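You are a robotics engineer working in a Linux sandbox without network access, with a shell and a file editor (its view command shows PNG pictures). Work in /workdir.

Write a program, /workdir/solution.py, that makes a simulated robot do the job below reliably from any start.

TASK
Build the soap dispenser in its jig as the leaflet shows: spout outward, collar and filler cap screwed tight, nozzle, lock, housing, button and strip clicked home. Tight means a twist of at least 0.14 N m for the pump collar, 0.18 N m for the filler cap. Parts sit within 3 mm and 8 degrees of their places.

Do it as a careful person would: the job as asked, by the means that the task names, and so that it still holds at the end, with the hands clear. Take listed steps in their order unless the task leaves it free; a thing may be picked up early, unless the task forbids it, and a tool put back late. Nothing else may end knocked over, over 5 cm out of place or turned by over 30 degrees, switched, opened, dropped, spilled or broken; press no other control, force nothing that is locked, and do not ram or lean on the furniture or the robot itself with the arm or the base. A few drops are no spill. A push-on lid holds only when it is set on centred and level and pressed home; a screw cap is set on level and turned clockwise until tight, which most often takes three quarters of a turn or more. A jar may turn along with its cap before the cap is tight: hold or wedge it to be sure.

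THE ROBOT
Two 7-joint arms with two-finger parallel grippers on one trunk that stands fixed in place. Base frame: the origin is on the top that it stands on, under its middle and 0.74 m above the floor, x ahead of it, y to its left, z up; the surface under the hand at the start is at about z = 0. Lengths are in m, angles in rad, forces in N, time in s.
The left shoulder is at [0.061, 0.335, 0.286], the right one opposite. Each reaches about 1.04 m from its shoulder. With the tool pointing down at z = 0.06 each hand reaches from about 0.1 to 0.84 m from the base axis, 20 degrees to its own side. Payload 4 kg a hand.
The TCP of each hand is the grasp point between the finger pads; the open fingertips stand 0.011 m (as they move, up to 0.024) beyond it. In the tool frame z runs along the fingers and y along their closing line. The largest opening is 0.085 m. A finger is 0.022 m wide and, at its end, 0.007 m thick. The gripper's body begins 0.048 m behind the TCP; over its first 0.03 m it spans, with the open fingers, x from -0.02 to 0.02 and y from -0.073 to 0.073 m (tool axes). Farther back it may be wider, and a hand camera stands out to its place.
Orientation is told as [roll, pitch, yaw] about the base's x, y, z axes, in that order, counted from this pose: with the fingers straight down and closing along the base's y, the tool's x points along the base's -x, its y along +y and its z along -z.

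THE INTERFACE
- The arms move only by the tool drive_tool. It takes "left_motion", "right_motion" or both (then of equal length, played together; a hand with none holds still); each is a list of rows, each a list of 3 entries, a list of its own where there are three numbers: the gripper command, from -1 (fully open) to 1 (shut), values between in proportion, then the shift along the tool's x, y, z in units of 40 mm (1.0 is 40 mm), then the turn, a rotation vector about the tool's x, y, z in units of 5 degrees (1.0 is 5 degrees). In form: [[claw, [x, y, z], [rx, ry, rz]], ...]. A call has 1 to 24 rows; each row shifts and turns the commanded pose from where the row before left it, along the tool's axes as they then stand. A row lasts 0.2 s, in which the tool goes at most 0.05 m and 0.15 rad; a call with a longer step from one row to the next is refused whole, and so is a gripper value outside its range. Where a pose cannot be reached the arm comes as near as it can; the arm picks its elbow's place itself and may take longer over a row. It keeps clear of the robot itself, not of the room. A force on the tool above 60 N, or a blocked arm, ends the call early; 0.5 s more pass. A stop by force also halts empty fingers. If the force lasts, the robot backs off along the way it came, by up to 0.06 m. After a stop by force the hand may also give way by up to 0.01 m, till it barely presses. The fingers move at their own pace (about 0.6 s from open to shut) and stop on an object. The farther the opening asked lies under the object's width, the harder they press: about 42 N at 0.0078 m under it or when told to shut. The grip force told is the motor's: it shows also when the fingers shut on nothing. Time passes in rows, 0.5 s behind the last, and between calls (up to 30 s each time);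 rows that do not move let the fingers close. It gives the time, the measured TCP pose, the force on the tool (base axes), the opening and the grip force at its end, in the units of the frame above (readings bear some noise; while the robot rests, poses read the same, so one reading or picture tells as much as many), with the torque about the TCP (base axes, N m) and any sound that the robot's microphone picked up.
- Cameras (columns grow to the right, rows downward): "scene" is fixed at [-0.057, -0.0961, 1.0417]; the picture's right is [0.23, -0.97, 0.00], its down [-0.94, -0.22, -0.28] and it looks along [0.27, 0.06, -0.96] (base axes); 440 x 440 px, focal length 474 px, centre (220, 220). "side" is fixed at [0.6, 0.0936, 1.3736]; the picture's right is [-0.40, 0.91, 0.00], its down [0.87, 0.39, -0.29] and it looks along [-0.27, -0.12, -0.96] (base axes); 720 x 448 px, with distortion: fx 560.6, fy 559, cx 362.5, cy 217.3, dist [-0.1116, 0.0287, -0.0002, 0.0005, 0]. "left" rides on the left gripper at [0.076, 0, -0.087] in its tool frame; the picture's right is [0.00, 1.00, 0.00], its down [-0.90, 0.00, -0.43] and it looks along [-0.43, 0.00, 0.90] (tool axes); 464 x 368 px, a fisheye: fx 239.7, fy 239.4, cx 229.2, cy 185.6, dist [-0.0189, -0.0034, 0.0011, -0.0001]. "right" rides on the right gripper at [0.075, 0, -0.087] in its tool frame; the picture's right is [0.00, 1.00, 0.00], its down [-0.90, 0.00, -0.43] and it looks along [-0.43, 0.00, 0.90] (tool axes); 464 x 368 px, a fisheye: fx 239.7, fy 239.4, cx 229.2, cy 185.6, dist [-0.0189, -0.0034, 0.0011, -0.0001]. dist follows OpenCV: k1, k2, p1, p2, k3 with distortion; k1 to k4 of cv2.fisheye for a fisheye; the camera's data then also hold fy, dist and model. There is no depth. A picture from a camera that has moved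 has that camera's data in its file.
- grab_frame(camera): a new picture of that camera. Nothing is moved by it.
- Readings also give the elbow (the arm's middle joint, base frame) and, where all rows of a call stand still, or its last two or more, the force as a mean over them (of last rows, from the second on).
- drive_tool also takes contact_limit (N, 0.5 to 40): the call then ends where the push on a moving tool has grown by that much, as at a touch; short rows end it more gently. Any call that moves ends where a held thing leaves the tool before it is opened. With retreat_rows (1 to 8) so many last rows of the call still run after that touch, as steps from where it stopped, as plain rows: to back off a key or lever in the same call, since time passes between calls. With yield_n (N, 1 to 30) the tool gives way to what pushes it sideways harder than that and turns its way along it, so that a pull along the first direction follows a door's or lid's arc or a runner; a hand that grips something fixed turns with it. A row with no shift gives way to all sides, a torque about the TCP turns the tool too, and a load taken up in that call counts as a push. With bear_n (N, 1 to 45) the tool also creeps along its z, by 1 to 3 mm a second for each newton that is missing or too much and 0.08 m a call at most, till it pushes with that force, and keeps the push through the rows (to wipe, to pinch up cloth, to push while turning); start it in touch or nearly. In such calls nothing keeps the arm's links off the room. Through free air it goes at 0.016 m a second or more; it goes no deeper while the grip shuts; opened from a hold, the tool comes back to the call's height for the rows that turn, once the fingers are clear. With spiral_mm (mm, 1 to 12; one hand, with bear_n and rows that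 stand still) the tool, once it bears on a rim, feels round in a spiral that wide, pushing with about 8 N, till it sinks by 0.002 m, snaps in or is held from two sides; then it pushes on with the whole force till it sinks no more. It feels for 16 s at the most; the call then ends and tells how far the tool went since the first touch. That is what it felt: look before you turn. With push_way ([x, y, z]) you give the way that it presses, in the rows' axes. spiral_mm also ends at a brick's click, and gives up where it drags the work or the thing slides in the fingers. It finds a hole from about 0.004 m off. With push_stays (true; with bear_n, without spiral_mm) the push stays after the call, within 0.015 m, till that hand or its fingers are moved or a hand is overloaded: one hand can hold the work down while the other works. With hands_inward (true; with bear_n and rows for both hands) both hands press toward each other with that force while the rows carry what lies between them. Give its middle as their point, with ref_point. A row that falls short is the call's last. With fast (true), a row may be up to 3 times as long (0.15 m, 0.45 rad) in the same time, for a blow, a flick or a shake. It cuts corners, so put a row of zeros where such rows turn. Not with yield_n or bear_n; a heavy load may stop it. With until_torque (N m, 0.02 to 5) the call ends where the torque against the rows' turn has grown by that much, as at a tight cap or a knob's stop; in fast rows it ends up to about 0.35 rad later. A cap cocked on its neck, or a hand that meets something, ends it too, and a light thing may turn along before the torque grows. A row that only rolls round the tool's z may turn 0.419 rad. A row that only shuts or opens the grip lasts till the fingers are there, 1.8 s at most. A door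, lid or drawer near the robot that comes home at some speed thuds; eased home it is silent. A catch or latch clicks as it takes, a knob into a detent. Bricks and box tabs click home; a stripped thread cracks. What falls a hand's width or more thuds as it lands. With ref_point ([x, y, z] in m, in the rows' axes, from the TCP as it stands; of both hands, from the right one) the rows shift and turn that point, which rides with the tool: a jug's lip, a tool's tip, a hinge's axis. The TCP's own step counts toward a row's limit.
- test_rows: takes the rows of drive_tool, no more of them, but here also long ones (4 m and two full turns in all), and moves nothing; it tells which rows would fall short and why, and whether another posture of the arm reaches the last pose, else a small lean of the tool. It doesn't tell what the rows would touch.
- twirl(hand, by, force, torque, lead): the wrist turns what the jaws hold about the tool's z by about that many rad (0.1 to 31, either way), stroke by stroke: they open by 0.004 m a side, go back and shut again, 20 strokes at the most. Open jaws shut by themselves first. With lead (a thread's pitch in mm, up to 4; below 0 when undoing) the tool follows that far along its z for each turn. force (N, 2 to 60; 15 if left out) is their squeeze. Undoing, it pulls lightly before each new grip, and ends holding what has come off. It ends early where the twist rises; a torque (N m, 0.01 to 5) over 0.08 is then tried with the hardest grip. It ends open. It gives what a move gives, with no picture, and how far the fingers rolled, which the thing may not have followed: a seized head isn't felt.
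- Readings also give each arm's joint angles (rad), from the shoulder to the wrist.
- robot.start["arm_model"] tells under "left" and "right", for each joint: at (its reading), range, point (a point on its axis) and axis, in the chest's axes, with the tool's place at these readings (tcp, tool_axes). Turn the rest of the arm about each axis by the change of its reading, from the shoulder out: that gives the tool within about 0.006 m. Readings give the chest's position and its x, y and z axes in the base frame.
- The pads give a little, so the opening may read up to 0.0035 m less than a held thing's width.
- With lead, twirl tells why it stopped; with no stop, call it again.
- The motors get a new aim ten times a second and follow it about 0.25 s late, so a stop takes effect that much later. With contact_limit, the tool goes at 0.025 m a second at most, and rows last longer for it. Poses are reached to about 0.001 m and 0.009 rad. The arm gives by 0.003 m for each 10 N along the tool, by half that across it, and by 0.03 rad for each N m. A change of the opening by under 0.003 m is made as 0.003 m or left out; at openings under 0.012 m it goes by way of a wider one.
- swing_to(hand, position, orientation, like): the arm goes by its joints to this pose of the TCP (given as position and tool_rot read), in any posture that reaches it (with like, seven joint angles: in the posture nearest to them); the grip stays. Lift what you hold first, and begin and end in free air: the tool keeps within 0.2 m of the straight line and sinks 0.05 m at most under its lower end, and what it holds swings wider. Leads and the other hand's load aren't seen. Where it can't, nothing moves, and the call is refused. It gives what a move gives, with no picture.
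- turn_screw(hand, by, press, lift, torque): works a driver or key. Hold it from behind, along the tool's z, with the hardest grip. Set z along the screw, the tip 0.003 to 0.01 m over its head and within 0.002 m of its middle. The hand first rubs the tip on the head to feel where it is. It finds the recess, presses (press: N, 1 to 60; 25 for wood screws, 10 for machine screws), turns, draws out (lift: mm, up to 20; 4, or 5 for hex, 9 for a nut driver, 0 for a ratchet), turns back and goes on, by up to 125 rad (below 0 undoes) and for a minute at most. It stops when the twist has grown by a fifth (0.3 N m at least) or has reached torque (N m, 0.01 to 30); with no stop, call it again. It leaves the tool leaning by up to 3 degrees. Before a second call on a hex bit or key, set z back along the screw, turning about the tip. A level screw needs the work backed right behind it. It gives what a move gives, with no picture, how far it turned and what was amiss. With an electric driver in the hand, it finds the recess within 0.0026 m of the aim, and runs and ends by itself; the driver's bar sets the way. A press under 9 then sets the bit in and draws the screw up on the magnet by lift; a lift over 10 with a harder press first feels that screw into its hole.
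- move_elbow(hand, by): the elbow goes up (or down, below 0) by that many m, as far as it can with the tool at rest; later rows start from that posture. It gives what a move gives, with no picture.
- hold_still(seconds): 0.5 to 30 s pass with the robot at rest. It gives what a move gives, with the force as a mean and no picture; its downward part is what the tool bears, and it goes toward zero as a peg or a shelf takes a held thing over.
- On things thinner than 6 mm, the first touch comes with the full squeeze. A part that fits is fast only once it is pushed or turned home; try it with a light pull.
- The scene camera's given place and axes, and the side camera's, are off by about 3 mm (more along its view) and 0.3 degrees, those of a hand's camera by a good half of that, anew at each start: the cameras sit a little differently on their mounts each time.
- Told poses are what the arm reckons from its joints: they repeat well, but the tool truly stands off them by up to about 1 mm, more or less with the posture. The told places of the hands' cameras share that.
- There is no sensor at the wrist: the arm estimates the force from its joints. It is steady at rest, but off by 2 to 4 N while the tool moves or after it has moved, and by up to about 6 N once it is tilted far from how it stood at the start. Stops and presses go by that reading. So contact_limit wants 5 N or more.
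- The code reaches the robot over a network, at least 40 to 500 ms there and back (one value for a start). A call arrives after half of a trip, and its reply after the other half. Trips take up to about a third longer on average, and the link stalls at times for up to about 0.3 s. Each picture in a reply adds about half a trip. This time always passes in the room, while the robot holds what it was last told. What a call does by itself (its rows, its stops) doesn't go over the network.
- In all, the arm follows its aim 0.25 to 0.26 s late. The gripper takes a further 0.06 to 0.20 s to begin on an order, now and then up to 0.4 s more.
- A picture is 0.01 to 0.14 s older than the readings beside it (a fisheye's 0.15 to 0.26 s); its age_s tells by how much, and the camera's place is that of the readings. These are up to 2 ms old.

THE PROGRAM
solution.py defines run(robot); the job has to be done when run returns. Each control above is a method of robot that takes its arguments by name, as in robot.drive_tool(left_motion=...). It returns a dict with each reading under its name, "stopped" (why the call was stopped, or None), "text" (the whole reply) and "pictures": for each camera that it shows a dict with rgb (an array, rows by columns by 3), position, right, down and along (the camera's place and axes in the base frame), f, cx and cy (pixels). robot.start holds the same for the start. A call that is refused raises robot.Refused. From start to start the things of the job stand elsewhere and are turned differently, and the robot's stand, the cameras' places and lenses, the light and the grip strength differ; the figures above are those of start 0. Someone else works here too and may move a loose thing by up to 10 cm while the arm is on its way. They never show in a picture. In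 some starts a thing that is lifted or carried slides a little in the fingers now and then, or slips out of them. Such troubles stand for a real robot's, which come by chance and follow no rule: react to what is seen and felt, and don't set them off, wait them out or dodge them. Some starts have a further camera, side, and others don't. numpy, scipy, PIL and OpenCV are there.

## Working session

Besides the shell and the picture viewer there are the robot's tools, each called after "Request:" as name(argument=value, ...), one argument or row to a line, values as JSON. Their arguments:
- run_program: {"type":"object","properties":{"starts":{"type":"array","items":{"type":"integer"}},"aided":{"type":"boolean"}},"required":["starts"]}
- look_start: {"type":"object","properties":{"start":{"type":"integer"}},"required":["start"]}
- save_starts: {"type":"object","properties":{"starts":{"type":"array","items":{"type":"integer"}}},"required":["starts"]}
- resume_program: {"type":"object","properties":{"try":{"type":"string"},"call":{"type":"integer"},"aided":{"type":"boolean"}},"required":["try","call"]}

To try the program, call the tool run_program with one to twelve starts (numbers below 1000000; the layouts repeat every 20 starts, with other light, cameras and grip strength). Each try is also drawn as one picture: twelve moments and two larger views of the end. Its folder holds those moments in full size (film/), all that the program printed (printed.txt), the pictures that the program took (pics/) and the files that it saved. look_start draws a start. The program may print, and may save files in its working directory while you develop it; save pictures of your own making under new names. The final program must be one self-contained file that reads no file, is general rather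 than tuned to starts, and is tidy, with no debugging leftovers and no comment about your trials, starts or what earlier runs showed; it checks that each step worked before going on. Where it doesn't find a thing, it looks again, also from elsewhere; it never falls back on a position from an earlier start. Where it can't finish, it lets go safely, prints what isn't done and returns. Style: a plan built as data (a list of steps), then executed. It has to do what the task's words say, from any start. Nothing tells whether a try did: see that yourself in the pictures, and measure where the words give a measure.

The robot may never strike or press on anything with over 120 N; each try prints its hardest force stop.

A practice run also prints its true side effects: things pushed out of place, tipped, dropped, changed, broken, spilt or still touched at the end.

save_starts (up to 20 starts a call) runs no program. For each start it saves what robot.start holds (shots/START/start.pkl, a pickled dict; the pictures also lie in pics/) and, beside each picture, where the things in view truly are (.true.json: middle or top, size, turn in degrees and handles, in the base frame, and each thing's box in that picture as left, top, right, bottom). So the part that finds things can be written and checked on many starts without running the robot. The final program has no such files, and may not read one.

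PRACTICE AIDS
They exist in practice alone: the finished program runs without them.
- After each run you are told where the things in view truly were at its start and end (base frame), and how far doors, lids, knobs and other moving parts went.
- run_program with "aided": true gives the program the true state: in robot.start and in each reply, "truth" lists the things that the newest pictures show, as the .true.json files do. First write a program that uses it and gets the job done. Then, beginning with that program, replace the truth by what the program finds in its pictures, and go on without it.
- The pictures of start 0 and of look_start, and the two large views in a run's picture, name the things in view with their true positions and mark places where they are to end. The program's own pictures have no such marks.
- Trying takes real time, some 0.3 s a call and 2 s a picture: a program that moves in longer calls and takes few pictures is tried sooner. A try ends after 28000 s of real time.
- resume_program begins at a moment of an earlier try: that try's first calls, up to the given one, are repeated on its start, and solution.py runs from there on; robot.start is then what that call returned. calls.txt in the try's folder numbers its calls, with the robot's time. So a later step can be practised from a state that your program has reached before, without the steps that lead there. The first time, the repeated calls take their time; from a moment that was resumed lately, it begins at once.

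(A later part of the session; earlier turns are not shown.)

```bash
cd /workdir && cat src/h_find.py src/i_move.py
```

```text
# ---------------------------------------------------------------- finding the jig and the leaflet

CELL = 0.004
MAP = np.stack(np.meshgrid(np.arange(-0.1, 1.1, CELL), np.arange(-0.7, 0.8, CELL), [0.0]), -1)[:, :, 0]


def top_views(views, pictures, height):
    """The pictures laid on a level map; NaN where a camera does not see it."""
    pixels = [view.project(MAP + UP * height) for view in views]
    return np.array([np.where(view.lookup(view.open, at), view.lookup(picture, at), np.nan)
                     for view, picture, at in zip(views, pictures, pixels)], np.float32)


def best_match(chart, pattern, yaws):
    """The level pose at which a pattern, a function of x and y, agrees best with a map, and how well."""
    reach = 75
    cells = np.stack(np.meshgrid(*[np.arange(-reach, reach + 1) * CELL] * 2), -1)
    found = []
    for yaw in yaws:
        kernel = pattern(*np.moveaxis(cells @ rot_z(yaw)[:2, :2], -1, 0)).astype(np.float32)
        merit = cv2.filter2D(chart, -1, kernel / abs(kernel).sum(), borderType=cv2.BORDER_CONSTANT)
        found.append((merit.max(), Pose(MAP.reshape(-1, 3)[merit.argmax()], rot_z(yaw))))
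    return max(found, key=first)


def find_jig(views):
    """The jig's wooden rim shows where it is."""
    def rim(x, y):
        out = np.maximum(abs(x) - 0.056, abs(y) - 0.15)
        return np.select([out < -0.022, out < 0, out < 0.016], [-0.5, 1, -0.5], 0)

    wood = [(view.tone[..., 0] > 0.2) & (view.tone[..., 1] < -0.04) for view in views]
    layers = top_views(views, wood, 0.01)
    chart = np.nansum(2 * layers - 1, 0) / np.isfinite(layers).sum(0).clip(1)
    merit, pose = best_match(chart.astype(np.float32), rim, np.arange(-40, 41, 4) * DEG)
    if merit < 0.35:
        raise Trouble("the jig is not in sight")
    view = min(views, key=lambda v: length(v.pose.p - pose.p) - v.sees(pose(BOARD.points)).mean())
    return settle([view], pose, [(BOARD, Pose())], play(6, 6, yaw=3), play(3, 3, 1, yaw=3))[0]


def calibrate(views, board):
    """The camera's mount and the poses of board and plate, from views of the jig all round one wrist roll."""
    level = Pose(R=views[0].told.R.T @ views[0].tool.R)

    def remount(values):
        """A roll cannot tell a camera turned about the vertical from a turned jig, so that turn is left out."""
        return level @ Pose(values[:3], rot_about([*values[3:5], 0])) @ level.inv()

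    def shifted(pose, tilt, values):
        return pose.changed(np.r_[values[:2], 0, tilt, values[2]])

    seen = [settle([view], board, [(BOARD, Pose())], play(9, 9, 5), play(3, 3, 3, yaw=1))[0] for view in views]
    board = plate = Pose(np.mean([pose.p for pose in seen], 0) * [1, 1, 0], seen[0].R)
    mount = Pose(np.mean([(board.p - pose.p) @ view.told.R for pose, view in zip(seen, views)], 0))
    spreads = [0.003] * 3 + [0.005] * 2 + [0.003] * 2 + [0.003, 0.003, 0.01] * 2
    for _ in range(3):
        pairs = []
        for view in views:
            view.set_mount(mount)
            pairs += [(Tracing(view, board, [(BOARD, Pose())], [(PLATE, plate)]),
                       lambda v, eye=view.pose: (eye @ remount(v)).inv() @ shifted(board, v[5:7], v[7:10])),
                      (Tracing(view, plate, [(PLATE, Pose())], [(BOARD, board)]),
                       lambda v, eye=view.pose: (eye @ remount(v)).inv() @ shifted(plate, v[5:7], v[10:]))]
        fit = fit_edges(pairs, spreads, np.zeros(13), (3, 2, 1))
        mount = mount @ remount(fit.values)
        board, plate = shifted(board, (0, 0), fit.values[7:10]), shifted(plate, (0, 0), fit.values[10:])
    if fit.support < 0.3:
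        raise Trouble("the jig does not look as it should")
    log('calib', mount.p/MM, turn_vector(mount.R)*1000, 'sup', fit.support, 'tilt', fit.values[5:7]*1000, board.p/MM, (plate.p-board.p)/MM, board.yaw/DEG, plate.yaw/DEG)
    return mount, board, plate


def find_leaflet(views, board):
    """The leaflet is the large thing that covers the mat in every view."""
    def foot(x, y):
        out = np.maximum(-x, abs(y) - 0.21)
        return np.select([x > 0.12, out < -0.03, out < 0, out < 0.016], [0, 0.3, 1, -1], 0)

    layers = top_views(views, [view.marks for view in views], 0.0)
    chart = np.where(np.isfinite(layers).any(0), np.nan_to_num(layers, nan=1.0).min(0), 0)
    x, y, _ = np.moveaxis(board.inv()(MAP), -1, 0)
    chart[(x > 0.375) | (y < OWN_SIDE[0]) | (y > OWN_SIDE[1])] = 0
    merit, pose = best_match(chart.astype(np.float32), foot, np.arange(-45, 46, 3) * DEG)
    if merit < 0.4:
        return None
    front = [view for view in views if (pose @ LEAFLET_FACE.pose).inv()(view.pose.p)[2] > 0.05]
    return settle(front, pose, [(Shape(LEAFLET_FACE), Pose())], play(8, 12, yaw=2.3), play(10, 10, 2, yaw=3))[0]


# ---------------------------------------------------------------- telling the loose parts by outline and colour

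BORDER = 4
FLANGE_FLANKS = np.array(list(product([*range(-11, -5), *range(6, 12)], [0], range(27, 32)))) * MM
GONE, MATCH, LONE_MATCH = 0.24, 0.4, 0.55


def window(picture, corner, shape):
    """A patch of a picture, with zeros where it juts out."""
    shift = np.float32([[1, 0, -corner[0]], [0, 1, -corner[1]]])
    return cv2.warpAffine(picture, shift, tuple(shape[1::-1]), flags=cv2.INTER_NEAREST)


def colour_miss(part, tones):
    """How far the better half of some pixels lies from a part's colour."""
    hue = np.percentile(length(tones[:, :2] - part.tone[:2]), 40) / (0.07 + 0.3 * length(part.tone[:2]))
    return 0.1 * hue ** 2 + min(0.2, (0.15 if part.mirrors else 0.5) * (np.median(tones[:, 2]) - part.tone[2]) ** 2)


def colour_fits(part, tones):
    return np.percentile(length(tones[:, :2] - part.tone[:2]), 10) < 0.1 + 0.3 * length(part.tone[:2])


class Spotter:
    """Looks for parts in one view, in the pixels that nothing known accounts for.

    On the jig a part shows only against an earlier view from the same place.
    """

    def __init__(self, view, bench, before=None):
        self.view, self.bench = view, bench
        x, y, _ = np.moveaxis(bench.board.inv()(view.mat_points()), -1, 0)
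        red, blue = view.tone[..., 0], view.tone[..., 1]
        line = (y < OWN_SIDE[0] + 0.04) & (blue < -0.08) & (red > 0) & (red < -0.95 * blue)
        self.marks = view.marks * (view.open & (x < 0.375) & (y < OWN_SIDE[1]))
        self.strike(line.astype(np.uint8))
        fixed = self.strike(view.cover(bench.fixtures()))
        if before:
            self.marks[fixed] = (view.changes(before) * view.open)[fixed]

    def strike(self, mask):
        struck = cv2.dilate(mask, np.ones((3, 3), np.uint8)) > 0
        self.marks[struck & (self.marks > 0)] = 0
        return struck

    def strike_parts(self, placed):
        self.strike(self.view.cover([(part.shape, pose) for part, pose in placed]))

    def filling(self, part, pose):
        """The marked less the unmarked area within a part's outline."""
        mask, corner = self.view.patch(part.outline(pose), part.shape.breaks, pose, 0)
        return window(self.marks, corner, mask.shape)[mask > 0].sum() * self.view.pixel_size(pose.p) ** 2

    def match(self, part, pose, reach):
        """How well a part's outline fits within so many pixels of a pose, where, and how much of it is in sight."""
        view, middle = self.view, pose(part.shape.middle)
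        way = view.pose.p - middle
        if length(way[:2]) > 1.2 * way[2] or not view.sees(middle):
            return 0.0, pose, 0.0
        mask, corner = view.patch(part.outline(pose), part.shape.breaks, pose, BORDER)
        rim = cv2.dilate(mask, cv2.getStructuringElement(cv2.MORPH_ELLIPSE, (7, 7))) - mask
        kernel = np.float32(mask / mask.sum() - rim / rim.sum()) / 2
        field = window(self.marks, corner - reach, np.add(mask.shape, 2 * reach))
        _, merit, _, at = cv2.minMaxLoc(cv2.matchTemplate(field, kernel, cv2.TM_CCORR))
        shift = np.array(at) - reach
        marks = window(self.marks, corner + shift, mask.shape)
        shown = (mask > 0) & (marks > 0)
        if shown.any():
            merit -= colour_miss(part, window(view.tone, corner + shift, mask.shape)[shown])
        there = view.ground(view.project(middle) + shift, middle[2])
        return merit, pose.moved(there - middle), (marks[mask + rim > 0] != 0).mean()

    def patches(self, slant):
        """The marked patches on our side of the line, as middle pixel, extent in pixels, area and tones."""
        view = self.view
        solid = cv2.morphologyEx(np.uint8(self.marks > 0), cv2.MORPH_OPEN, np.ones((2, 2), np.uint8))
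        count, labels, stats, centres = cv2.connectedComponentsWithStats(solid)
        for k in range(1, count):
            spot = view.ground(centres[k], 0.012)
            area, way = stats[k, cv2.CC_STAT_AREA] * view.pixel_size(spot) ** 2, view.pose.p - spot
            if area > 7e-5 and length(way[:2]) < slant * way[2] and self.bench.owns(spot):
                yield centres[k], stats[k, 2:4].max(), area, view.tone[labels == k]

    def guesses(self, parts, slant):
        """For each patch, the best pose of each part that it could be."""
        for (pixel, extent, area, tones), part in product(self.patches(slant), parts):
            size = np.sort(part.shape.size)
            if area > 0.3 * size[0] * size[1] and colour_fits(part, tones):
                reach = 2 + int(max(0, extent - size[2] / self.view.pixel_size(self.view.ground(pixel, 0.012))) / 2)
                for rest in part.rests:
                    yield part, self.best_turn(part, rest, pixel, min(reach, 30))

    def best_turn(self, part, rest, pixel, reach):
        spot = self.view.ground(pixel, rest(part.shape.middle)[2]) * [1, 1, 0]

        def tried(yaw):
            return *self.match(part, Pose(spot, rot_z(yaw)) @ rest, reach), yaw

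        ways = part.ways if rest is part.rests[0] else 1
        if ways == 0:
            return tried(0.0)[1]
        best = max(map(tried, np.arange(0, 360 / ways, 15) * DEG), key=first)
        return max([best] + [tried(best[3] + turn * DEG) for turn in (-5, 5)], key=first)[1]


def verdict(spotters, part, pose):
    """How well the views that show the place bear out a part there; NaN if none shows it."""
    merits, _, shares = zip(*[spotter.match(part, pose, 2) for spotter in spotters])
    weights = [(share > 0.6) * share ** 4 / s.view.pixel_size(pose.p) ** 2 for share, s in zip(shares, spotters)]
    return np.average(merits / np.maximum(shares, 0.6), weights=weights) if any(weights) else np.nan


def share_out(guesses):
    """At most one place for each part and one part for each place, with the highest merit in all."""
    places, best = [], {}
    for merit, part, pose in sorted(guesses, key=lambda guess: -guess[0]):
        middle = pose(part.shape.middle) * [1, 1, 0]
        near = [k for k, (spot, radius) in enumerate(places) if length(spot - middle) < radius]
        if not near:
            places.append((middle, 0.006 + np.median(part.shape.size) / 2))
        best.setdefault((KIT.index(part), near[0] if near else len(places) - 1), (merit, pose))
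    merits = np.zeros((len(KIT), len(places)))
    for pair, (merit, _) in best.items():
        merits[pair] = merit
    return [(KIT[pair[0]], best[pair][1]) for pair in zip(*linear_sum_assignment(-merits)) if pair in best]


def take_stock(bench, spotters):
    """Forgets the parts that the views show to be gone, and looks for those whose places are not known."""
    for part, pose in list(bench.loose.items()):
        if verdict(spotters, part, pose) < GONE:
            bench.lose(part)
    known, least = list(bench.loose.items()), MATCH if len(spotters) > 2 else LONE_MATCH
    for slant in (0.6, 1.2):
        for spotter in spotters:
            spotter.strike_parts(known)
        guesses = [(verdict(spotters, part, pose) * 0.6 ** bench.doubts(part, pose(part.shape.middle)), part, pose)
                   for spotter in spotters for part, pose in spotter.guesses(bench.missing(), slant)
                   if bench.owns(pose.p)]
        known = share_out([guess for guess in guesses if guess[0] > least])
        bench.loose.update(known)
    for spotter in spotters:
        spotter.strike_parts(known)


def leftovers(bench, spotters, part):
    """The places of patches that nothing accounts for and that could be a part, the likeliest first."""
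    size, found, places = np.sort(part.shape.size), [], []
    for spotter in spotters:
        for pixel, _, area, tones in spotter.patches(1.0):
            place = spotter.view.ground(pixel, 0.015)
            if area > 0.2 * size[0] * size[1] and colour_fits(part, tones):
                miss = colour_miss(part, tones) + 0.1 * abs(np.log(area / size[1] / size[2]))
                found.append((miss + 0.3 * bench.doubts(part, place), place))
    for _, place in sorted(found, key=first):
        if all(length(place - other) > 0.04 for other in places):
            places.append(place)
    return places


def close_fits(view, bench, part):
    """A loose part's exact pose from a close view, for each of its rests and ends, with the merits, best first."""
    others, spotter = bench.things(but=part), Spotter(view, bench)
    pixel = view.project(bench.loose[part](part.shape.middle))
    found = []
    for rest in part.rests:
        lying = rest is not part.rests[0]
        rough = spotter.best_turn(part, rest, pixel, 9)
        swing = (lying or part.ways > 0) * min(20, 0.006 / length(part.shape.size[:2]) / DEG)
        for turn in (0.0, np.pi) if lying or part.ways == 1 else (0.0,):
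            middle = Pose(rough(part.shape.middle))
            shown = Pose(R=rot_z(turn)) @ middle.inv() @ rough
            there, fit = settle([view], middle, [(part.shape, shown)], play(3, 3, yaw=swing), play(3, 3, yaw=swing), others)
            merit, pose, share = spotter.match(part, there @ shown, 1)
            if part.mirrors and lying:
                merit, pose, share = max((spotter.match(part, there.changed(play(yaw=nudge)) @ shown, 4)
                                          for nudge in range(-12, 13, 2)), key=first)
                flanks = view.lookup(spotter.marks, view.project(pose(FLANGE_FLANKS))).mean()
                found.append((1.6 * merit / max(share, 0.6) + 0.3 * flanks, pose))
            else:
                found.append((fit.support + merit / max(share, 0.6), there @ shown))
    return sorted(found, key=lambda trial: -trial[0])


# ---------------------------------------------------------------- a part that may lie any way up

def tumbles(part):
    """Orientations from which one is near any that a part can have."""
    for tilt in np.arange(0, 181, 30) * DEG:
        yaws = np.linspace(0, 2 * np.pi, max(1, round(12 * np.sin(tilt))), endpoint=False)
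        for yaw, spin in product(yaws, np.arange(0, 360 / (part.ways or 360), 45) * DEG):
            yield rot_z(yaw) @ rot_x(tilt) @ rot_z(spin)


def climb(merit, middle, moves):
    """The best pose that steps of these sizes, and then smaller ones, lead to."""
    best = merit(middle)
    for scale in (1, 0.5, 0.25):
        for _ in range(4):
            last = middle
            for move in np.diag(moves * scale)[moves > 0]:
                for trial in (middle.changed(move), middle.changed(-move)):
                    if (value := merit(trial)) > best:
                        best, middle = value, trial
                        break
            if middle is last:
                break
    return best, middle


def tidied(part, middle):
    """A part's pose for a pose of its middle: on the mat if it is near it, and a round one with its x level."""
    up = middle.R[:, 2] * (-1 if part.reversible and middle.tilt > np.pi / 2 else 1)
    tilt, yaw = np.arccos(np.clip(up[2], -1, 1)), np.arctan2(up[0], -up[1])
    pose = Pose(middle.p, middle.R if part.ways else rot_z(yaw) @ rot_x(tilt)) @ Pose(-part.shape.middle)
    height = pose(part.shape.points)[:, 2].min()
    if height > 0.003:
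        return pose
    if tilt < 8 * DEG:
        return Pose(middle.p * [1, 1, 0], rot_z(pose.yaw)) @ part.rests[0]
    return pose.raised(-height)


def locate(spotters, bench, part, place):
    """The poses that a part near a place may have, by its outline and then its edges, with the merits, best first."""
    shape, centred = part.shape, Pose(-part.shape.middle)
    others, views = bench.things(but=part), [spotter.view for spotter in spotters]
    turning = float(part.ways > 0)

    def merit(middle):
        sunk = max(0.0, -(middle @ centred)(shape.points)[:, 2].min())
        return sum(spotter.filling(part, middle @ centred) for spotter in spotters) - 0.3 * sunk * shape.size.max()

    spots = place * [1, 1, 0] + lattice((-0.03, 0.03), (-0.03, 0.03), (0.006, 0.1), 0.004)
    votes = sum(s.view.lookup(cv2.blur(s.marks, (int(np.median(shape.size) / s.view.pixel_size(place)),) * 2),
                              s.view.project(spots)) for s in spotters)
    spot = spots[np.argmax(votes - 10 * length(spots - place))]
    trials = sorted((Pose(spot, turn) for turn in tumbles(part)), key=merit, reverse=True)
    found = []
    for _, middle in sorted((climb(merit, trial, play(4, 4, 4, 12, 12, 12 * turning)) for trial in trials[:10]),
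                            key=first, reverse=True):
        for flip in (play(), play(roll=180), play(pitch=180), play(yaw=180))[:4 if turning else 2]:
            there = middle.changed(flip)
            if any(there.angle_to(other) < 8 * DEG for _, _, other in found):
                continue
            for _ in range(2):
                there, fit = settle(views, there, [(shape, centred)], play(), play(3, 3, 3, 8, 8, 8 * turning), others)
            found.append((fit.support + verdict(spotters, part, there @ centred), fit, there))
    return [(merit, tidied(part, there)) for merit, _, there in sorted(found, key=first, reverse=True)]


# ---------------------------------------------------------------- getting about

PARK = {hand: Pose((0.48, 0.41 * side, 0.43), pointing_down(side * np.pi / 2)) for hand, side in SIDES.items()}
HUB = {hand: Pose((0.27, 0.12 * side, 0.33), pointing_down(side * np.pi / 2)) for hand, side in SIDES.items()}
LEVELS = (0.06, 0.07, 0.085, 0.1, 0.115, 0.13, 0.15, 0.17, 0.2, 0.25, 0.31, 0.4)
HEADROOM, CARRY_HEIGHT = 0.06, 0.03
TRAVEL_GAP, BODY_GAP = 0.014, 0.008
SWING_SAG = 0.04


@dataclass
class Load:
    """A held part with its pose in the tool frame and the width that the pads span."""
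    part: Part
    pose: Pose
    width: float

    @property
    def points(self):
        shape = self.part.shape
        return self.pose(np.vstack([shape.points, lattice(*zip(shape.low, shape.high), 0.02)]))


@dataclass
class Route:
    """The poses up, across and down, and the joint angles at the end of the way across."""
    up: list
    across: list
    down: list
    joints: np.ndarray


def straightened(pose, share):
    """The pose with the fingers straight down, moved that share of the way to under the wrist."""
    return Pose(pose.p - share * HAND * pose.R[:, 2] * [1, 1, 0], pointing_down(pose.yaw))


@dataclass
class Traveller:
    """A hand as it sets out: where it is, how far it is open and what it holds."""
    hand: str
    pose: Pose
    joints: np.ndarray
    opening: float
    load: Load = None

    @classmethod
    def of(cls, arm):
        return cls(arm.hand, arm.aim, arm.joints, arm.width, arm.load)

    @cached_property
    def outline(self):
        return np.vstack(hand_shape(round(self.opening, 3)) + ((self.load.points,) if self.load else ()))

    def fits(self, room, pose, margin=TRAVEL_GAP):
        """An empty hand passes over any loose part; a part is carried low, as far as the way is known to be clear."""
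        points = pose(self.outline)
        return points[:, 2].min() > (CARRY_HEIGHT if self.load else HEADROOM) and room.gap(points) > margin

    def climbs(self, room, pose, straight):
        """For each level, the poses by which the hand rises to it as far as it can and, if asked, gets straight."""
        way, high = room.way_out(pose, self.opening), pose
        for level in LEVELS:
            higher = pose.moved(way * max(0.0, level - pose.p[2]))
            if room.posture(self.hand, [higher], joints=6) and room.hand_gaps(higher, self.opening)[1] > BODY_GAP:
                high = higher
            if not straight or pose.tilt > 170 * DEG:
                yield [high]
                continue
            tops = (straightened(high, share).at_least(level) for share in (0, 0.35, 0.7, 1))
            turns = ([high] + high.steps_to(top, 4) for top in tops)
            yield next((turn for turn in turns if room.posture(self.hand, turn)
                        and all(self.fits(room, between, BODY_GAP) for between in turn[1:])), None)

    def route(self, room, goal, swung):
        """The lowest clear route to a goal. A swing sags, and is made with the fingers straight down."""
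        sag = SWING_SAG * swung
        for up, down in zip(self.climbs(room, self.pose, swung), self.climbs(room, goal, swung)):
            posture = up and down and room.posture(self.hand, down[::-1] + [goal])
            if not posture:
                continue
            start, end = up[-1], down[-1]
            joints = self.joints if len(up) == 1 else inverse(self.hand, start)
            if swung and min(inverse(self.hand, start)[5], posture[0][5]) < WRIST_BEND:
                continue
            across = joint_path(self.hand, start, end, joints, posture[0], 0.03 if self.load else 0.045)
            aloft = min(room.gap(pose.at_least(0.25)(self.outline)) for pose in (start, end))
            margin = np.clip(aloft - 0.002, 0.6 * BODY_GAP, TRAVEL_GAP)
            limbs = (limb_points(forward(self.hand, q)[1]) for q in np.linspace(joints, posture[0], 7)[2:])
            if (all(self.fits(room, pose.raised(-sag), margin) for pose in [start] + across)
                    and all(room.gap(points) > 0.06 for points in limbs)):
                return Route(up, across, down[-2::-1] + [goal], posture[0])
        return None


class Mover:
    """Takes the hands from place to place; while one works, the other is parked."""

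    def __init__(self, rig, bench):
        self.rig, self.bench = rig, bench

    def room(self, hand, but=None):
        other = other_hand(hand)
        return Room(self.bench.blocks(but) + arm_blocks(other, inverse(other, PARK[other])))

    def draw_in(self):
        """Brings both arms from any start to their parking places."""
        for hand, arm in self.rig.arms.items():
            shoulder = SHOULDER * [1, SIDES[hand], 0]
            high = arm.aim.at_least(0.38)
            arm.go(high, Pose(shoulder + 0.32 * unit(high.p * [1, 1, 0] - shoulder) + UP * high.p[2], high.R))
        for hand, arm in self.rig.arms.items():
            arm.swing(PARK[hand], inverse(hand, PARK[hand]))

    def parked(self, hand):
        return length(self.rig.arms[hand].aim.p - PARK[hand].p) < 0.02

    def park(self, hand):
        if not self.parked(hand):
            self.travel(self.rig.arms[hand], PARK[hand])

    def take(self, hand):
        """The arm that is to work next."""
        self.park(other_hand(hand))
        return self.rig.arms[hand]

    def over(self, arm, pose, rise):
        """The pose that lies so much higher on the hand's way out."""
        return pose.moved(rise * self.room(arm.hand).way_out(pose, arm.width))

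    def rise(self, arm, height):
        arm.go(self.over(arm, arm.aim, max(0.0, height)), step=0.01)

    def admits(self, arm, pose):
        room = self.room(arm.hand)
        return room.posture(arm.hand, [pose]) and Traveller.of(arm).fits(room, pose, TRAVEL_GAP + 0.002)

    def reach(self, arm, goal):
        """Goes to a pose, if need be by way of the middle; false if there is no clear way."""
        return self.proceed(arm, goal) or (self.proceed(arm, HUB[arm.hand]) and self.proceed(arm, goal))

    def travel(self, arm, goal):
        if not self.reach(arm, goal):
            raise Trouble(f"there is no clear way for the {arm.hand} hand")

    @staticmethod
    def suits_rows(arm, route):
        """Rows that turn the tool far let the elbow drift out, so such ways are gone by the joints."""
        change = abs(route.joints - arm.joints)
        gentle = arm.load and arm.aim.angle_to(route.down[-1]) < 0.8 and change[2] < 0.4 and change.max() < 1.8
        return (change.max() < 0.7 or gentle) and arm.in_reach(route.up + route.across + route.down)

    def proceed(self, arm, goal):
        """Up, across and down; false if there is no such way, or if the arm cannot follow it."""
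        room, traveller = self.room(arm.hand), Traveller.of(arm)
        route = traveller.route(room, goal, swung=False)
        swung = not (route and self.suits_rows(arm, route))
        if swung:
            route = traveller.route(room, goal, swung=True)
        if route is None:
            return False
        log('travel', arm.hand, 'swing' if swung else 'rows', len(route.up), len(route.across), len(route.down), 'z', route.up[-1].p[2], route.across[-1].p[2], goal.p, goal.yaw / DEG, 180 - goal.tilt / DEG, arm.joints, route.joints)
        try:
            arm.go(*route.up, step=0.025)
        except OutOfReach as reason:
            log('   NO WAY UP', reason)
            if not (swung and arm.aim.tilt > 170 * DEG and traveller.fits(room, arm.aim.raised(-SWING_SAG))):
                return False
        try:
            if swung:
                arm.swing(route.across[-1], route.joints)
            else:
                arm.go(*route.across, step=0.049)
            arm.go(*route.down, step=0.025)
        except OutOfReach as reason:
            log('   NO WAY', reason)
            return False
        return True
```

```bash
cd /workdir && cat src/j_grip.py src/k_scout.py
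```

```text
# ---------------------------------------------------------------- choosing grips

LEANS = np.array([0, 20, -20, 35, -35, 45, -45, 55, -55]) * DEG
PAD_PLACES = [(0.0, 0.005), (0.0067, 0.0043), (-0.0067, 0.0043)]
FINGER_GAP, TABLE_GAP = 0.0008, 0.001
APPROACH, LANDING_HEIGHT = 0.07, 0.016
EASY, NO_PROGRESS = 5.0, 8.0
UPRIGHT, WILL_STAND = 4 * DEG, 15 * DEG
SPOTS = lattice((0.17, 0.57), (-0.3, 0.32), (0, 0), 0.02)[::2]


@dataclass
class Grip:
    """How a hand takes a part. If the part is only to be moved, landing is the tool's pose for setting it down."""
    hand: str
    tool: Pose
    load: Load
    opening: float
    landing: Pose = None


def lowest(tool, width):
    """The heights of the fingers and of the rest of the hand."""
    return [tool(points)[:, 2].min() for points in hand_shape(round(width, 3))]


def standing(pose):
    return Pose(pose.p * [1, 1, 0], rot_z(pose.yaw))


def righting(load, tilt):
    """The tool's lean that stands a load up, or lays one that is upside down on its side; None if there is none."""
    up = load.pose.R[:, 2]
    lean = np.arctan2(up[0], -up[2])
    if tilt > 125 * DEG:
        lean -= np.copysign(np.pi / 2, lean)
    return lean if abs(up[1]) < 0.25 and abs(lean) < 70 * DEG else None


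def setting_down(load, lean):
    """The tool's pose, at a lean, when its load rests on the origin; None if the hand would touch first."""
    rest, shape = Pose(R=pointing_down(0, lean)) @ load.pose, load.part.shape
    hold = Pose(-np.r_[rest(shape.middle)[:2], rest(shape.points)[:, 2].min()], pointing_down(0, lean))
    fingers, body = lowest(hold, load.width)
    return hold if fingers > 0.5 * TABLE_GAP and body > BODY_GAP else None


def closing_along(line):
    """Tool axes that close along a line, or level if it is nearly so, with the fingers as far down as they go."""
    y = unit(line * [1, 1, abs(line[2]) > 0.25])
    z = unit(y * y[2] - UP)
    return np.stack([np.cross(y, z), y, z], 1)


def pinches(part, pose):
    """The ways to pinch a part as it rests, as cost, tool pose, load and pose for setting down."""
    itself = Room(part.shape.blocks(pose))
    for rank, (middle, axis, width) in enumerate(part.pinches):
        for turn in part.turns if axis != 2 or part.ways else part.turns[:1]:
            line = (pose @ turn).R[:, axis]
            slope = abs(line[2])
            if slope > (0.7 if part.ways or axis == 2 else 0.14):
                continue
            for side, lean, (x, inset) in product((1, -1), LEANS, PAD_PLACES):
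                axes = closing_along(side * line) @ rot_y(lean)
                tool = Pose((pose @ turn)(middle) - axes @ [x, 0, tip_depth(width) - inset], axes)
                fingers, body = lowest(tool, width)
                short = max(0.0, TABLE_GAP - fingers)
                if short > 0.0015 or body < BODY_GAP or min(itself.hand_gaps(tool, width + 0.008)) < 0.0015:
                    continue
                tool, cost = tool.raised(short), abs(lean) + 300 * short + 40 * abs(x) + 2 * slope + 0.7 * rank
                load = Load(part, tool.inv() @ pose, width)
                stand = righting(load, pose.tilt)
                if stand is not None and pose.tilt > UPRIGHT:
                    yield cost + 5 * max(0, abs(stand) - 1), tool, load, setting_down(load, np.clip(stand, -1.02, 1.02))
                yield cost + NO_PROGRESS, tool, load, setting_down(load, lean)


class Planner:
    """Finds grips that keep clear of the other things, and that differ from those tried in vain."""

    def __init__(self, mover):
        self.mover, self.bench = mover, mover.bench
        self.tried = []

    def choose(self, part, seat, hands):
        """A grip that takes a part to its seat; failing that, one that stands it up or makes room, or None."""
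        def helps(rest):
            if rest.tilt < WILL_STAND:
                return self.direct(part, standing(rest), seat, SIDES)
            return any(self.takes(part, rest, SIDES, EASY))

        grip = self.direct(part, self.bench.loose[part], seat, hands) or self.shifting(part, hands, helps)
        for neighbour in self.neighbours(part):
            grip = grip or self.shifting(neighbour, hands)
        return grip

    def neighbours(self, part):
        points = self.bench.loose[part](part.shape.points)
        gaps = {other: Room(other.shape.blocks(pose)).gap(points)
                for other, pose in self.bench.loose.items() if other is not part}
        return sorted((other for other in gaps if gaps[other] < 0.06), key=gaps.get)

    def access(self, hand, room, tool, width):
        """The cost, the opening and the joint angles with which a hand comes down round a part; None if it cannot."""
        if not room.posture(hand, [tool]):
            return None
        closed, found = room.hand_gaps(tool, width), []
        for spread in (0.016, 0.008):
            opening = min(width + spread, FULL_OPENING)
            fingers, body = np.minimum(closed, room.hand_gaps(tool, opening))
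            if fingers > FINGER_GAP and body > BODY_GAP:
                found.append((np.interp(fingers, (0, 0.003, 0.008), (12, 2.5, 0)) + np.interp(body, (0, 0.02), (2, 0))
                              + 150 * (0.016 - spread), opening))
        high = found and tool.moved(APPROACH * room.way_out(tool, width))
        posture = high and room.posture(hand, [high, tool])
        if not posture or room.hand_gaps(high, width)[1] < TRAVEL_GAP + 0.004:
            return None
        cost, opening = min(found)
        cost += 3 * sum(side == hand and length(tool.p - pose.p) < 0.03 and tool.angle_to(pose) < 0.3
                        for side, pose in self.tried)
        cost += 4 * max(0, WRIST_BEND - posture[1][5])
        return cost + 0.3 * self.mover.parked(hand) + 4 * max(0, -SIDES[hand] * tool.p[1]), opening, posture[1]

    def direct(self, part, pose, seat, hands):
        """The grip from straight above by which an upright part goes to its seat, or None."""
        if pose.tilt > UPRIGHT:
            return None
        found = []
        for hand, side in product(hands, (1,) if part.spins else (1, -1)):
            room = self.mover.room(hand, but=part)
            hold = Pose(UP * (part.tip + tip_depth(part.width)), pointing_down(side * np.pi / 2))
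            posture = room.posture(hand, [(seat @ hold).raised(APPROACH), seat @ hold])
            for turn in part.turns if posture else ():
                access = self.access(hand, room, pose @ turn @ hold, part.width)
                if access and access[0] < NO_PROGRESS:
                    cost, opening, joints = access
                    cost += (0.3 * abs(joints - posture[1]).max() + 0.3 * abs(posture[1][6])
                             + 0.5 * abs(wrap((pose @ turn).yaw - seat.yaw)))
                    found.append((cost, Grip(hand, pose @ turn @ hold, Load(part, hold.inv(), part.width), opening)))
        return min(found, key=first)[1] if found else None

    def takes(self, part, pose, hands, most=np.inf):
        """The pinches that a hand can get at, as cost, grip, pose for setting down and joint angles."""
        rooms = {hand: self.mover.room(hand, but=part) for hand in hands}
        for cost, tool, load, hold in pinches(part, pose):
            for hand in hands if hold and cost < most else ():
                access = self.access(hand, rooms[hand], tool, load.width)
                if access and cost + access[0] < most:
                    yield cost + access[0], Grip(hand, tool, load, access[1]), hold, access[2]

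    def shifting(self, part, hands, helps=None):
        """A grip that takes a part to a roomy spot, and sets it down upright if it can."""
        kinds, found = {}, [(np.inf, None)]
        for take in sorted(self.takes(part, self.bench.loose[part], hands), key=first):
            grip, hold = take[1:3]
            kinds.setdefault((grip.hand, *np.round(4 * grip.tool.R).flat, round(4 * hold.R[2, 0])), take)
        for cost, grip, hold, joints in list(kinds.values())[:24]:
            if cost + 1.5 < min(found, key=first)[0]:
                traveller = Traveller(grip.hand, grip.tool, joints, grip.load.width, grip.load)
                more, grip.landing = self.landing(traveller, hold, helps)
                found.append((cost + more, grip))
        return min(found, key=first)[1]

    def landing(self, traveller, hold, helps=None):
        """The cost and the tool's pose for setting a load down on a roomy spot, in a way that helps if that is asked."""
        hand, load, here = traveller.hand, traveller.load, traveller.pose.p
        room, spots, found = self.mover.room(hand, but=load.part), [], []
        free = 0.028 + length((hold(load.points))[:, :2]).max()
        for spot in sorted(SPOTS + [0, self.bench.board.p[1], 0], key=lambda spot: length(spot - here)):
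            if (room.gap(spot[None]) > free and all(length(spot - other) > 0.05 for other in spots)
                    and all(length(spot[:2] - SHOULDER[:2] * [1, side]) > 0.29 for side in (1, -1))):
                spots.append(spot)
        for spot, yaw in product(spots[:14], np.arange(0, 360, 30) * DEG):
            goal = Pose(spot, rot_z(yaw)) @ hold
            access = self.access(hand, room, goal, load.width)
            if access:
                found.append((access[0] + abs(access[2] - traveller.joints).max() + 3 * length(spot - here), goal))
        for cost, goal in sorted(found, key=first)[:20]:
            if ((helps is None or helps(goal @ load.pose))
                    and traveller.route(room, goal.raised(LANDING_HEIGHT), swung=True)):
                return cost, goal
        return np.inf, None


# ---------------------------------------------------------------- looking

SURVEY = [("right", 0.45, -0.3), ("right", 0.19, -0.3), ("right", 0.19, -0.06), ("right", 0.45, -0.06),
          ("left", 0.45, 0.38), ("left", 0.19, 0.38), ("left", 0.19, 0.16), ("left", 0.45, 0.16)]
SURVEY_SHIFTS = [(0, 0, 0), (-0.05, 0.05, 0.03), (0.04, -0.05, 0.02)]
SURVEY_HEIGHT, JIG_HEIGHT, CLOSE_HEIGHT = 0.3, 0.16, 0.11
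AWKWARD = [(0.04, 25 * DEG), (0.08, 30 * DEG), (-0.03, -15 * DEG), (0.06, 45 * DEG), (-0.06, -30 * DEG)]
STRAIGHT_ABOVE = [(0.07, 0.0), (0.03, 0.0), (-0.02, 0.0)] + AWKWARD
ASLANT = [(0.0, 0.0), (0.04, 0.0), (-0.04, 0.0)] + AWKWARD
SURE = 0.9


class Scout:
    """Takes the cameras to things and keeps the bench up to date."""

    def __init__(self, mover):
        self.mover, self.bench = mover, mover.bench
        self.surveys = 0
        self.refuted = {}
        self.record = []

    def nearer_arm(self, point):
        return self.mover.take("left" if point[1] > 0 else "right")

    def survey(self):
        """Views of the whole workplace with the arms that took them, each time from other places."""
        shift, found = SURVEY_SHIFTS[self.surveys % len(SURVEY_SHIFTS)], []
        self.surveys += 1
        for hand, x, y in SURVEY:
            arm = self.mover.take(hand)
            pose = Pose((x, y, SURVEY_HEIGHT), pointing_down(np.pi)).moved(shift)
            if self.mover.admits(arm, pose) and self.mover.reach(arm, pose):
                found.append((arm, arm.look()))
        return found

    def rolled(self, arm, height, yaws):
        """Views of the jig from over its middle, with the wrist rolled to each yaw that it can have."""
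        views = []
        for yaw in yaws:
            pose = Pose(self.bench.board.p + UP * height, pointing_down(SIDES[arm.hand] * yaw * DEG))
            if self.mover.admits(arm, pose):
                if not views:
                    self.mover.travel(arm, pose)
                arm.swing(pose, inverse(arm.hand, pose))
                views.append(arm.look())
        return views

    def view_jig(self):
        """Views of the jig from its two ends; they are always taken from the same places, so as to be compared."""
        arm = self.nearer_arm(self.bench.board.p)
        arm.jaws(FULL_OPENING)
        return self.rolled(arm, JIG_HEIGHT, (90, 270))

    def get_bearings(self):
        """Finds the jig and the leaflet, calibrates both cameras on the jig, and finds the parts."""
        bench, seen = self.bench, self.survey()
        views = [view for _, view in seen]
        bench.board = bench.plate = find_jig(views)
        bench.leaflet = find_leaflet(views, bench.board)
        for hand in reversed(SIDES):
            arm = self.mover.take(hand)
            around = self.rolled(arm, CLOSE_HEIGHT, (-10, 75, 160, 245))
            if len(around) < 3:
                raise Trouble("the hands cannot look at the jig from all sides")
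            arm.mount, bench.board, bench.plate = calibrate(around, bench.board)
        for arm, view in seen:
            view.set_mount(arm.mount)
        bench.leaflet = find_leaflet(views, bench.board)
        take_stock(bench, [Spotter(view, bench) for view in views])
        self.record = self.view_jig()

    def look_from(self, arm, poses):
        """A view from the first of the poses that the hand gets to, or None."""
        for pose in islice((pose for pose in poses if self.mover.admits(arm, pose)), 8):
            if self.mover.reach(arm, pose):
                return arm.look()
        return None

    def overhead(self, arm, point, yaw, least, vantages=STRAIGHT_ABOVE):
        """A close view of a point by this hand, from the first vantage and at the given yaw, as far as there is room."""
        turns = sorted(np.arange(-150, 181, 30) * DEG, key=abs)
        poses = [Pose(point * [1, 1, 0], rot_z(yaw + turn)) @ Pose((aside, 0, least + rise), pointing_down(0, lean))
                 for (aside, lean), turn, rise in product(vantages, turns, (0, 0.015, 0.03, 0.045, 0.06, 0.08))]
        for hand in [arm.hand] if arm.load else [arm.hand, other_hand(arm.hand)]:
            view = self.look_from(self.mover.take(hand), poses)
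            if view:
                return view
        raise Trouble("no camera can get close to it")

    def jig_spotters(self):
        return [Spotter(view, self.bench, before) for view, before in zip(self.view_jig(), self.record)]

    def sweeps(self, part, surveys):
        """Sets of views in which to look for a part: round its last place, on the jig, and then everywhere."""
        bench, place = self.bench, self.bench.astray.pop(part, None)
        if place is not None:
            yield [Spotter(self.overhead(self.nearer_arm(place), place, np.pi, JIG_HEIGHT), bench)]
        if part in bench.upset:
            yield self.jig_spotters()
        for _ in range(surveys):
            spotters = [Spotter(view, bench) for _, view in self.survey()]
            bench.loose = {other: pose for other, pose in bench.loose.items()
                           if other in bench.upset or np.isnan(verdict(spotters, other, pose))}
            yield spotters

    def search(self, part, surveys):
        """Looks for a part whose place is not known; whether it was found."""
        for spotters in self.sweeps(part, surveys):
            take_stock(self.bench, spotters)
            log('search', part.name, len(spotters), 'missing', [p.name for p in self.bench.missing()])
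            if part in self.bench.loose:
                return True
            if any(self.examine(self.nearer_arm(place), part, place) for place in leftovers(self.bench, spotters, part)[:2]):
                return True
        return False

    def find(self, part):
        """Makes sure of a part's place, and looks for others that have gone astray, as they may be in the way."""
        bench = self.bench
        for other in list(bench.astray):
            if other is not part and other in bench.missing():
                self.search(other, surveys=1)
        if part not in bench.loose and not self.search(part, surveys=len(SURVEY_SHIFTS)):
            raise Trouble("it is nowhere to be seen")

    def inspect(self, arm, part, yaw):
        """Takes a loose part's exact pose; false if it is not where it was thought to be."""
        bench = self.bench
        middle = bench.loose[part](part.shape.middle)
        if part not in bench.upset:
            view = self.overhead(arm, middle, yaw, CLOSE_HEIGHT)
            take_stock(bench, [Spotter(view, bench)])
            if part not in bench.loose or length(bench.loose[part](part.shape.middle) - middle) > 0.02:
                return False
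            fits = close_fits(view, bench, part)
            merit, pose = self.likeliest(part, fits)
            log('inspect', part.name, np.array([f[0] for f in fits]), error(part, pose))
            if merit > SURE:
                bench.loose[part] = pose
                return True
        bench.lose(part)
        return self.examine(arm, part, middle)

    def likeliest(self, part, fits):
        """The best fit, leaving out those with the ends the way round that the fingers have found wrong."""
        refuted = self.refuted.get(part, np.zeros(3))
        return next((fit for fit in fits if fit[1].R[:, 2] @ refuted < 0.8), fits[0])

    def examine(self, arm, part, place):
        """Looks at a place from three sides for a part that may lie any way up; whether it is there."""
        bench = self.bench
        near_jig = Room(BOARD.blocks(bench.board)).gap(place[None] * [1, 1, 0]) < 0.03
        spotters = self.jig_spotters() if near_jig else []
        for yaw in np.array([60, 180, 300]) * DEG * SIDES[arm.hand]:
            view = self.overhead(arm, place, yaw, 0.08 + part.shape.size.max() / 2, ASLANT)
            spotters.append(Spotter(view, bench))
        for spotter in spotters:
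            spotter.strike_parts(bench.loose.items())
        fits = locate(spotters, bench, part, place)
        merit, pose = self.likeliest(part, fits)
        log('examine', part.name, len(spotters), place, np.array([f[0] for f in fits[:4]]), error(part, pose))
        if not merit > SURE + 0.1 - 0.1 * bench.doubts(part, place):
            bench.mistaken.append((part, place))
            return False
        bench.loose[part] = pose
        bench.astray.pop(part, None)
        bench.upset.add(part)
        return True

    def beside_jig(self, arm, over):
        """A view of a seat and of the load, which hangs over the mat beside the jig, turned as it is over the seat."""
        board, reach = self.bench.board, 0.075 + length(arm.load.part.shape.high[:2])
        near = np.sign(arm.aim.p[0] - board.p[0])
        poses = [Pose([board.p[0] + side * reach, over.p[1], rise], over.R).moved(-back * over.R[:, 0])
                 for side, rise, back in product((near, -near), np.arange(0.05, 0.2, 0.015), (0.04, 0.0))]
        return self.look_from(arm, poses) or self.overhead(arm, over.p, over.yaw, 0.085)

    def seat(self, view, step, others):
        """A part's pose in its seat, by the edges of the assembly and then by those of the part that takes it."""
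        bench = self.bench
        others = [(BOARD, bench.board)] + others
        plate, fit = settle([view], bench.plate, bench.assembly(), play(2, 2, yaw=0.9), play(2, 2, 1, yaw=1.1), others)
        log('   plate', (plate.p - bench.plate.p) / MM, plate.yaw / DEG, 'sup', fit.support, fit.count)
        if fit.support < 0.2:
            raise Trouble("the assembly does not look as it should")
        bench.plate = Pose(plate.p * [1, 1, 0], plate.R)
        if step.host:
            home = bench.seated[step.host]
            others += [(shape, plate @ pose) for shape, pose in bench.assembly() if shape is not step.host.shape]
            host, fit = settle([view], plate @ home, [(step.host.shape, Pose())], play(), play(0.5, 0.5, yaw=0.3), others)
            log('   host', fit.values * 1000, 'sup', fit.support, fit.count)
            plate = host @ home.inv()
        return Pose(plate(step.seat.p) * [1, 1, 0] + UP * step.seat.p[2], plate.R)

    def in_place(self, views, step):
        """Whether the jig has changed, since it was last recorded, where a part should show in its seat."""
        part, home = step.part, self.bench.plate @ step.seat
        changed = []
        for view, before in zip(views, self.record):
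            tracing = Tracing(view, home, [(part.shape, Pose())], self.bench.fixtures(), spacing=1.5)
            near = cv2.dilate(view.changes(before), np.ones((3, 3), np.uint8))
            changed += list(view.lookup(near, view.project(home(tracing.points))) > 0)
        log('   in place', part.name, np.mean(changed), len(changed), error(part, home))
        return np.mean(changed) > 0.25

    def confirm(self, step):
        """Records the jig with a part in its seat, unless the part is missed there and found somewhere else."""
        bench, part, views = self.bench, step.part, self.view_jig()
        del bench.seated[part]
        if not self.in_place(views, step):
            bench.drop(part, bench.plate(step.seat.p))
            if self.search(part, surveys=1) and not bench.lies_in(step):
                raise Trouble("it is not in its seat")
        bench.loose.pop(part, None)
        bench.astray.pop(part, None)
        bench.seated[part], self.record = step.seat, views


def in_hand(view, load, spans, spreads):
    """A load as the view shows it, moved along and about its own axes, and how well it fits."""
    pose, fit = settle([view], view.tool @ load.pose, [(load.part.shape, Pose())], spans, spreads)
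    return Load(load.part, view.tool.inv() @ pose, load.width), fit.support


def spun(view, bench, load):
    """A load, turned as its outline against the mat shows it if it is one that can spin in the fingers."""
    if not load.part.spins:
        return load
    spotter = Spotter(view, bench)
    poses = [load.pose.changed(play(yaw=turn)) for turn in sorted(range(-36, 37, 2), key=abs)]
    rough = max(poses, key=lambda pose: spotter.filling(load.part, view.tool @ pose))
    return in_hand(view, Load(load.part, rough, load.width), play(), play(0.2, 0.2, 0.2, yaw=3))[0]
```

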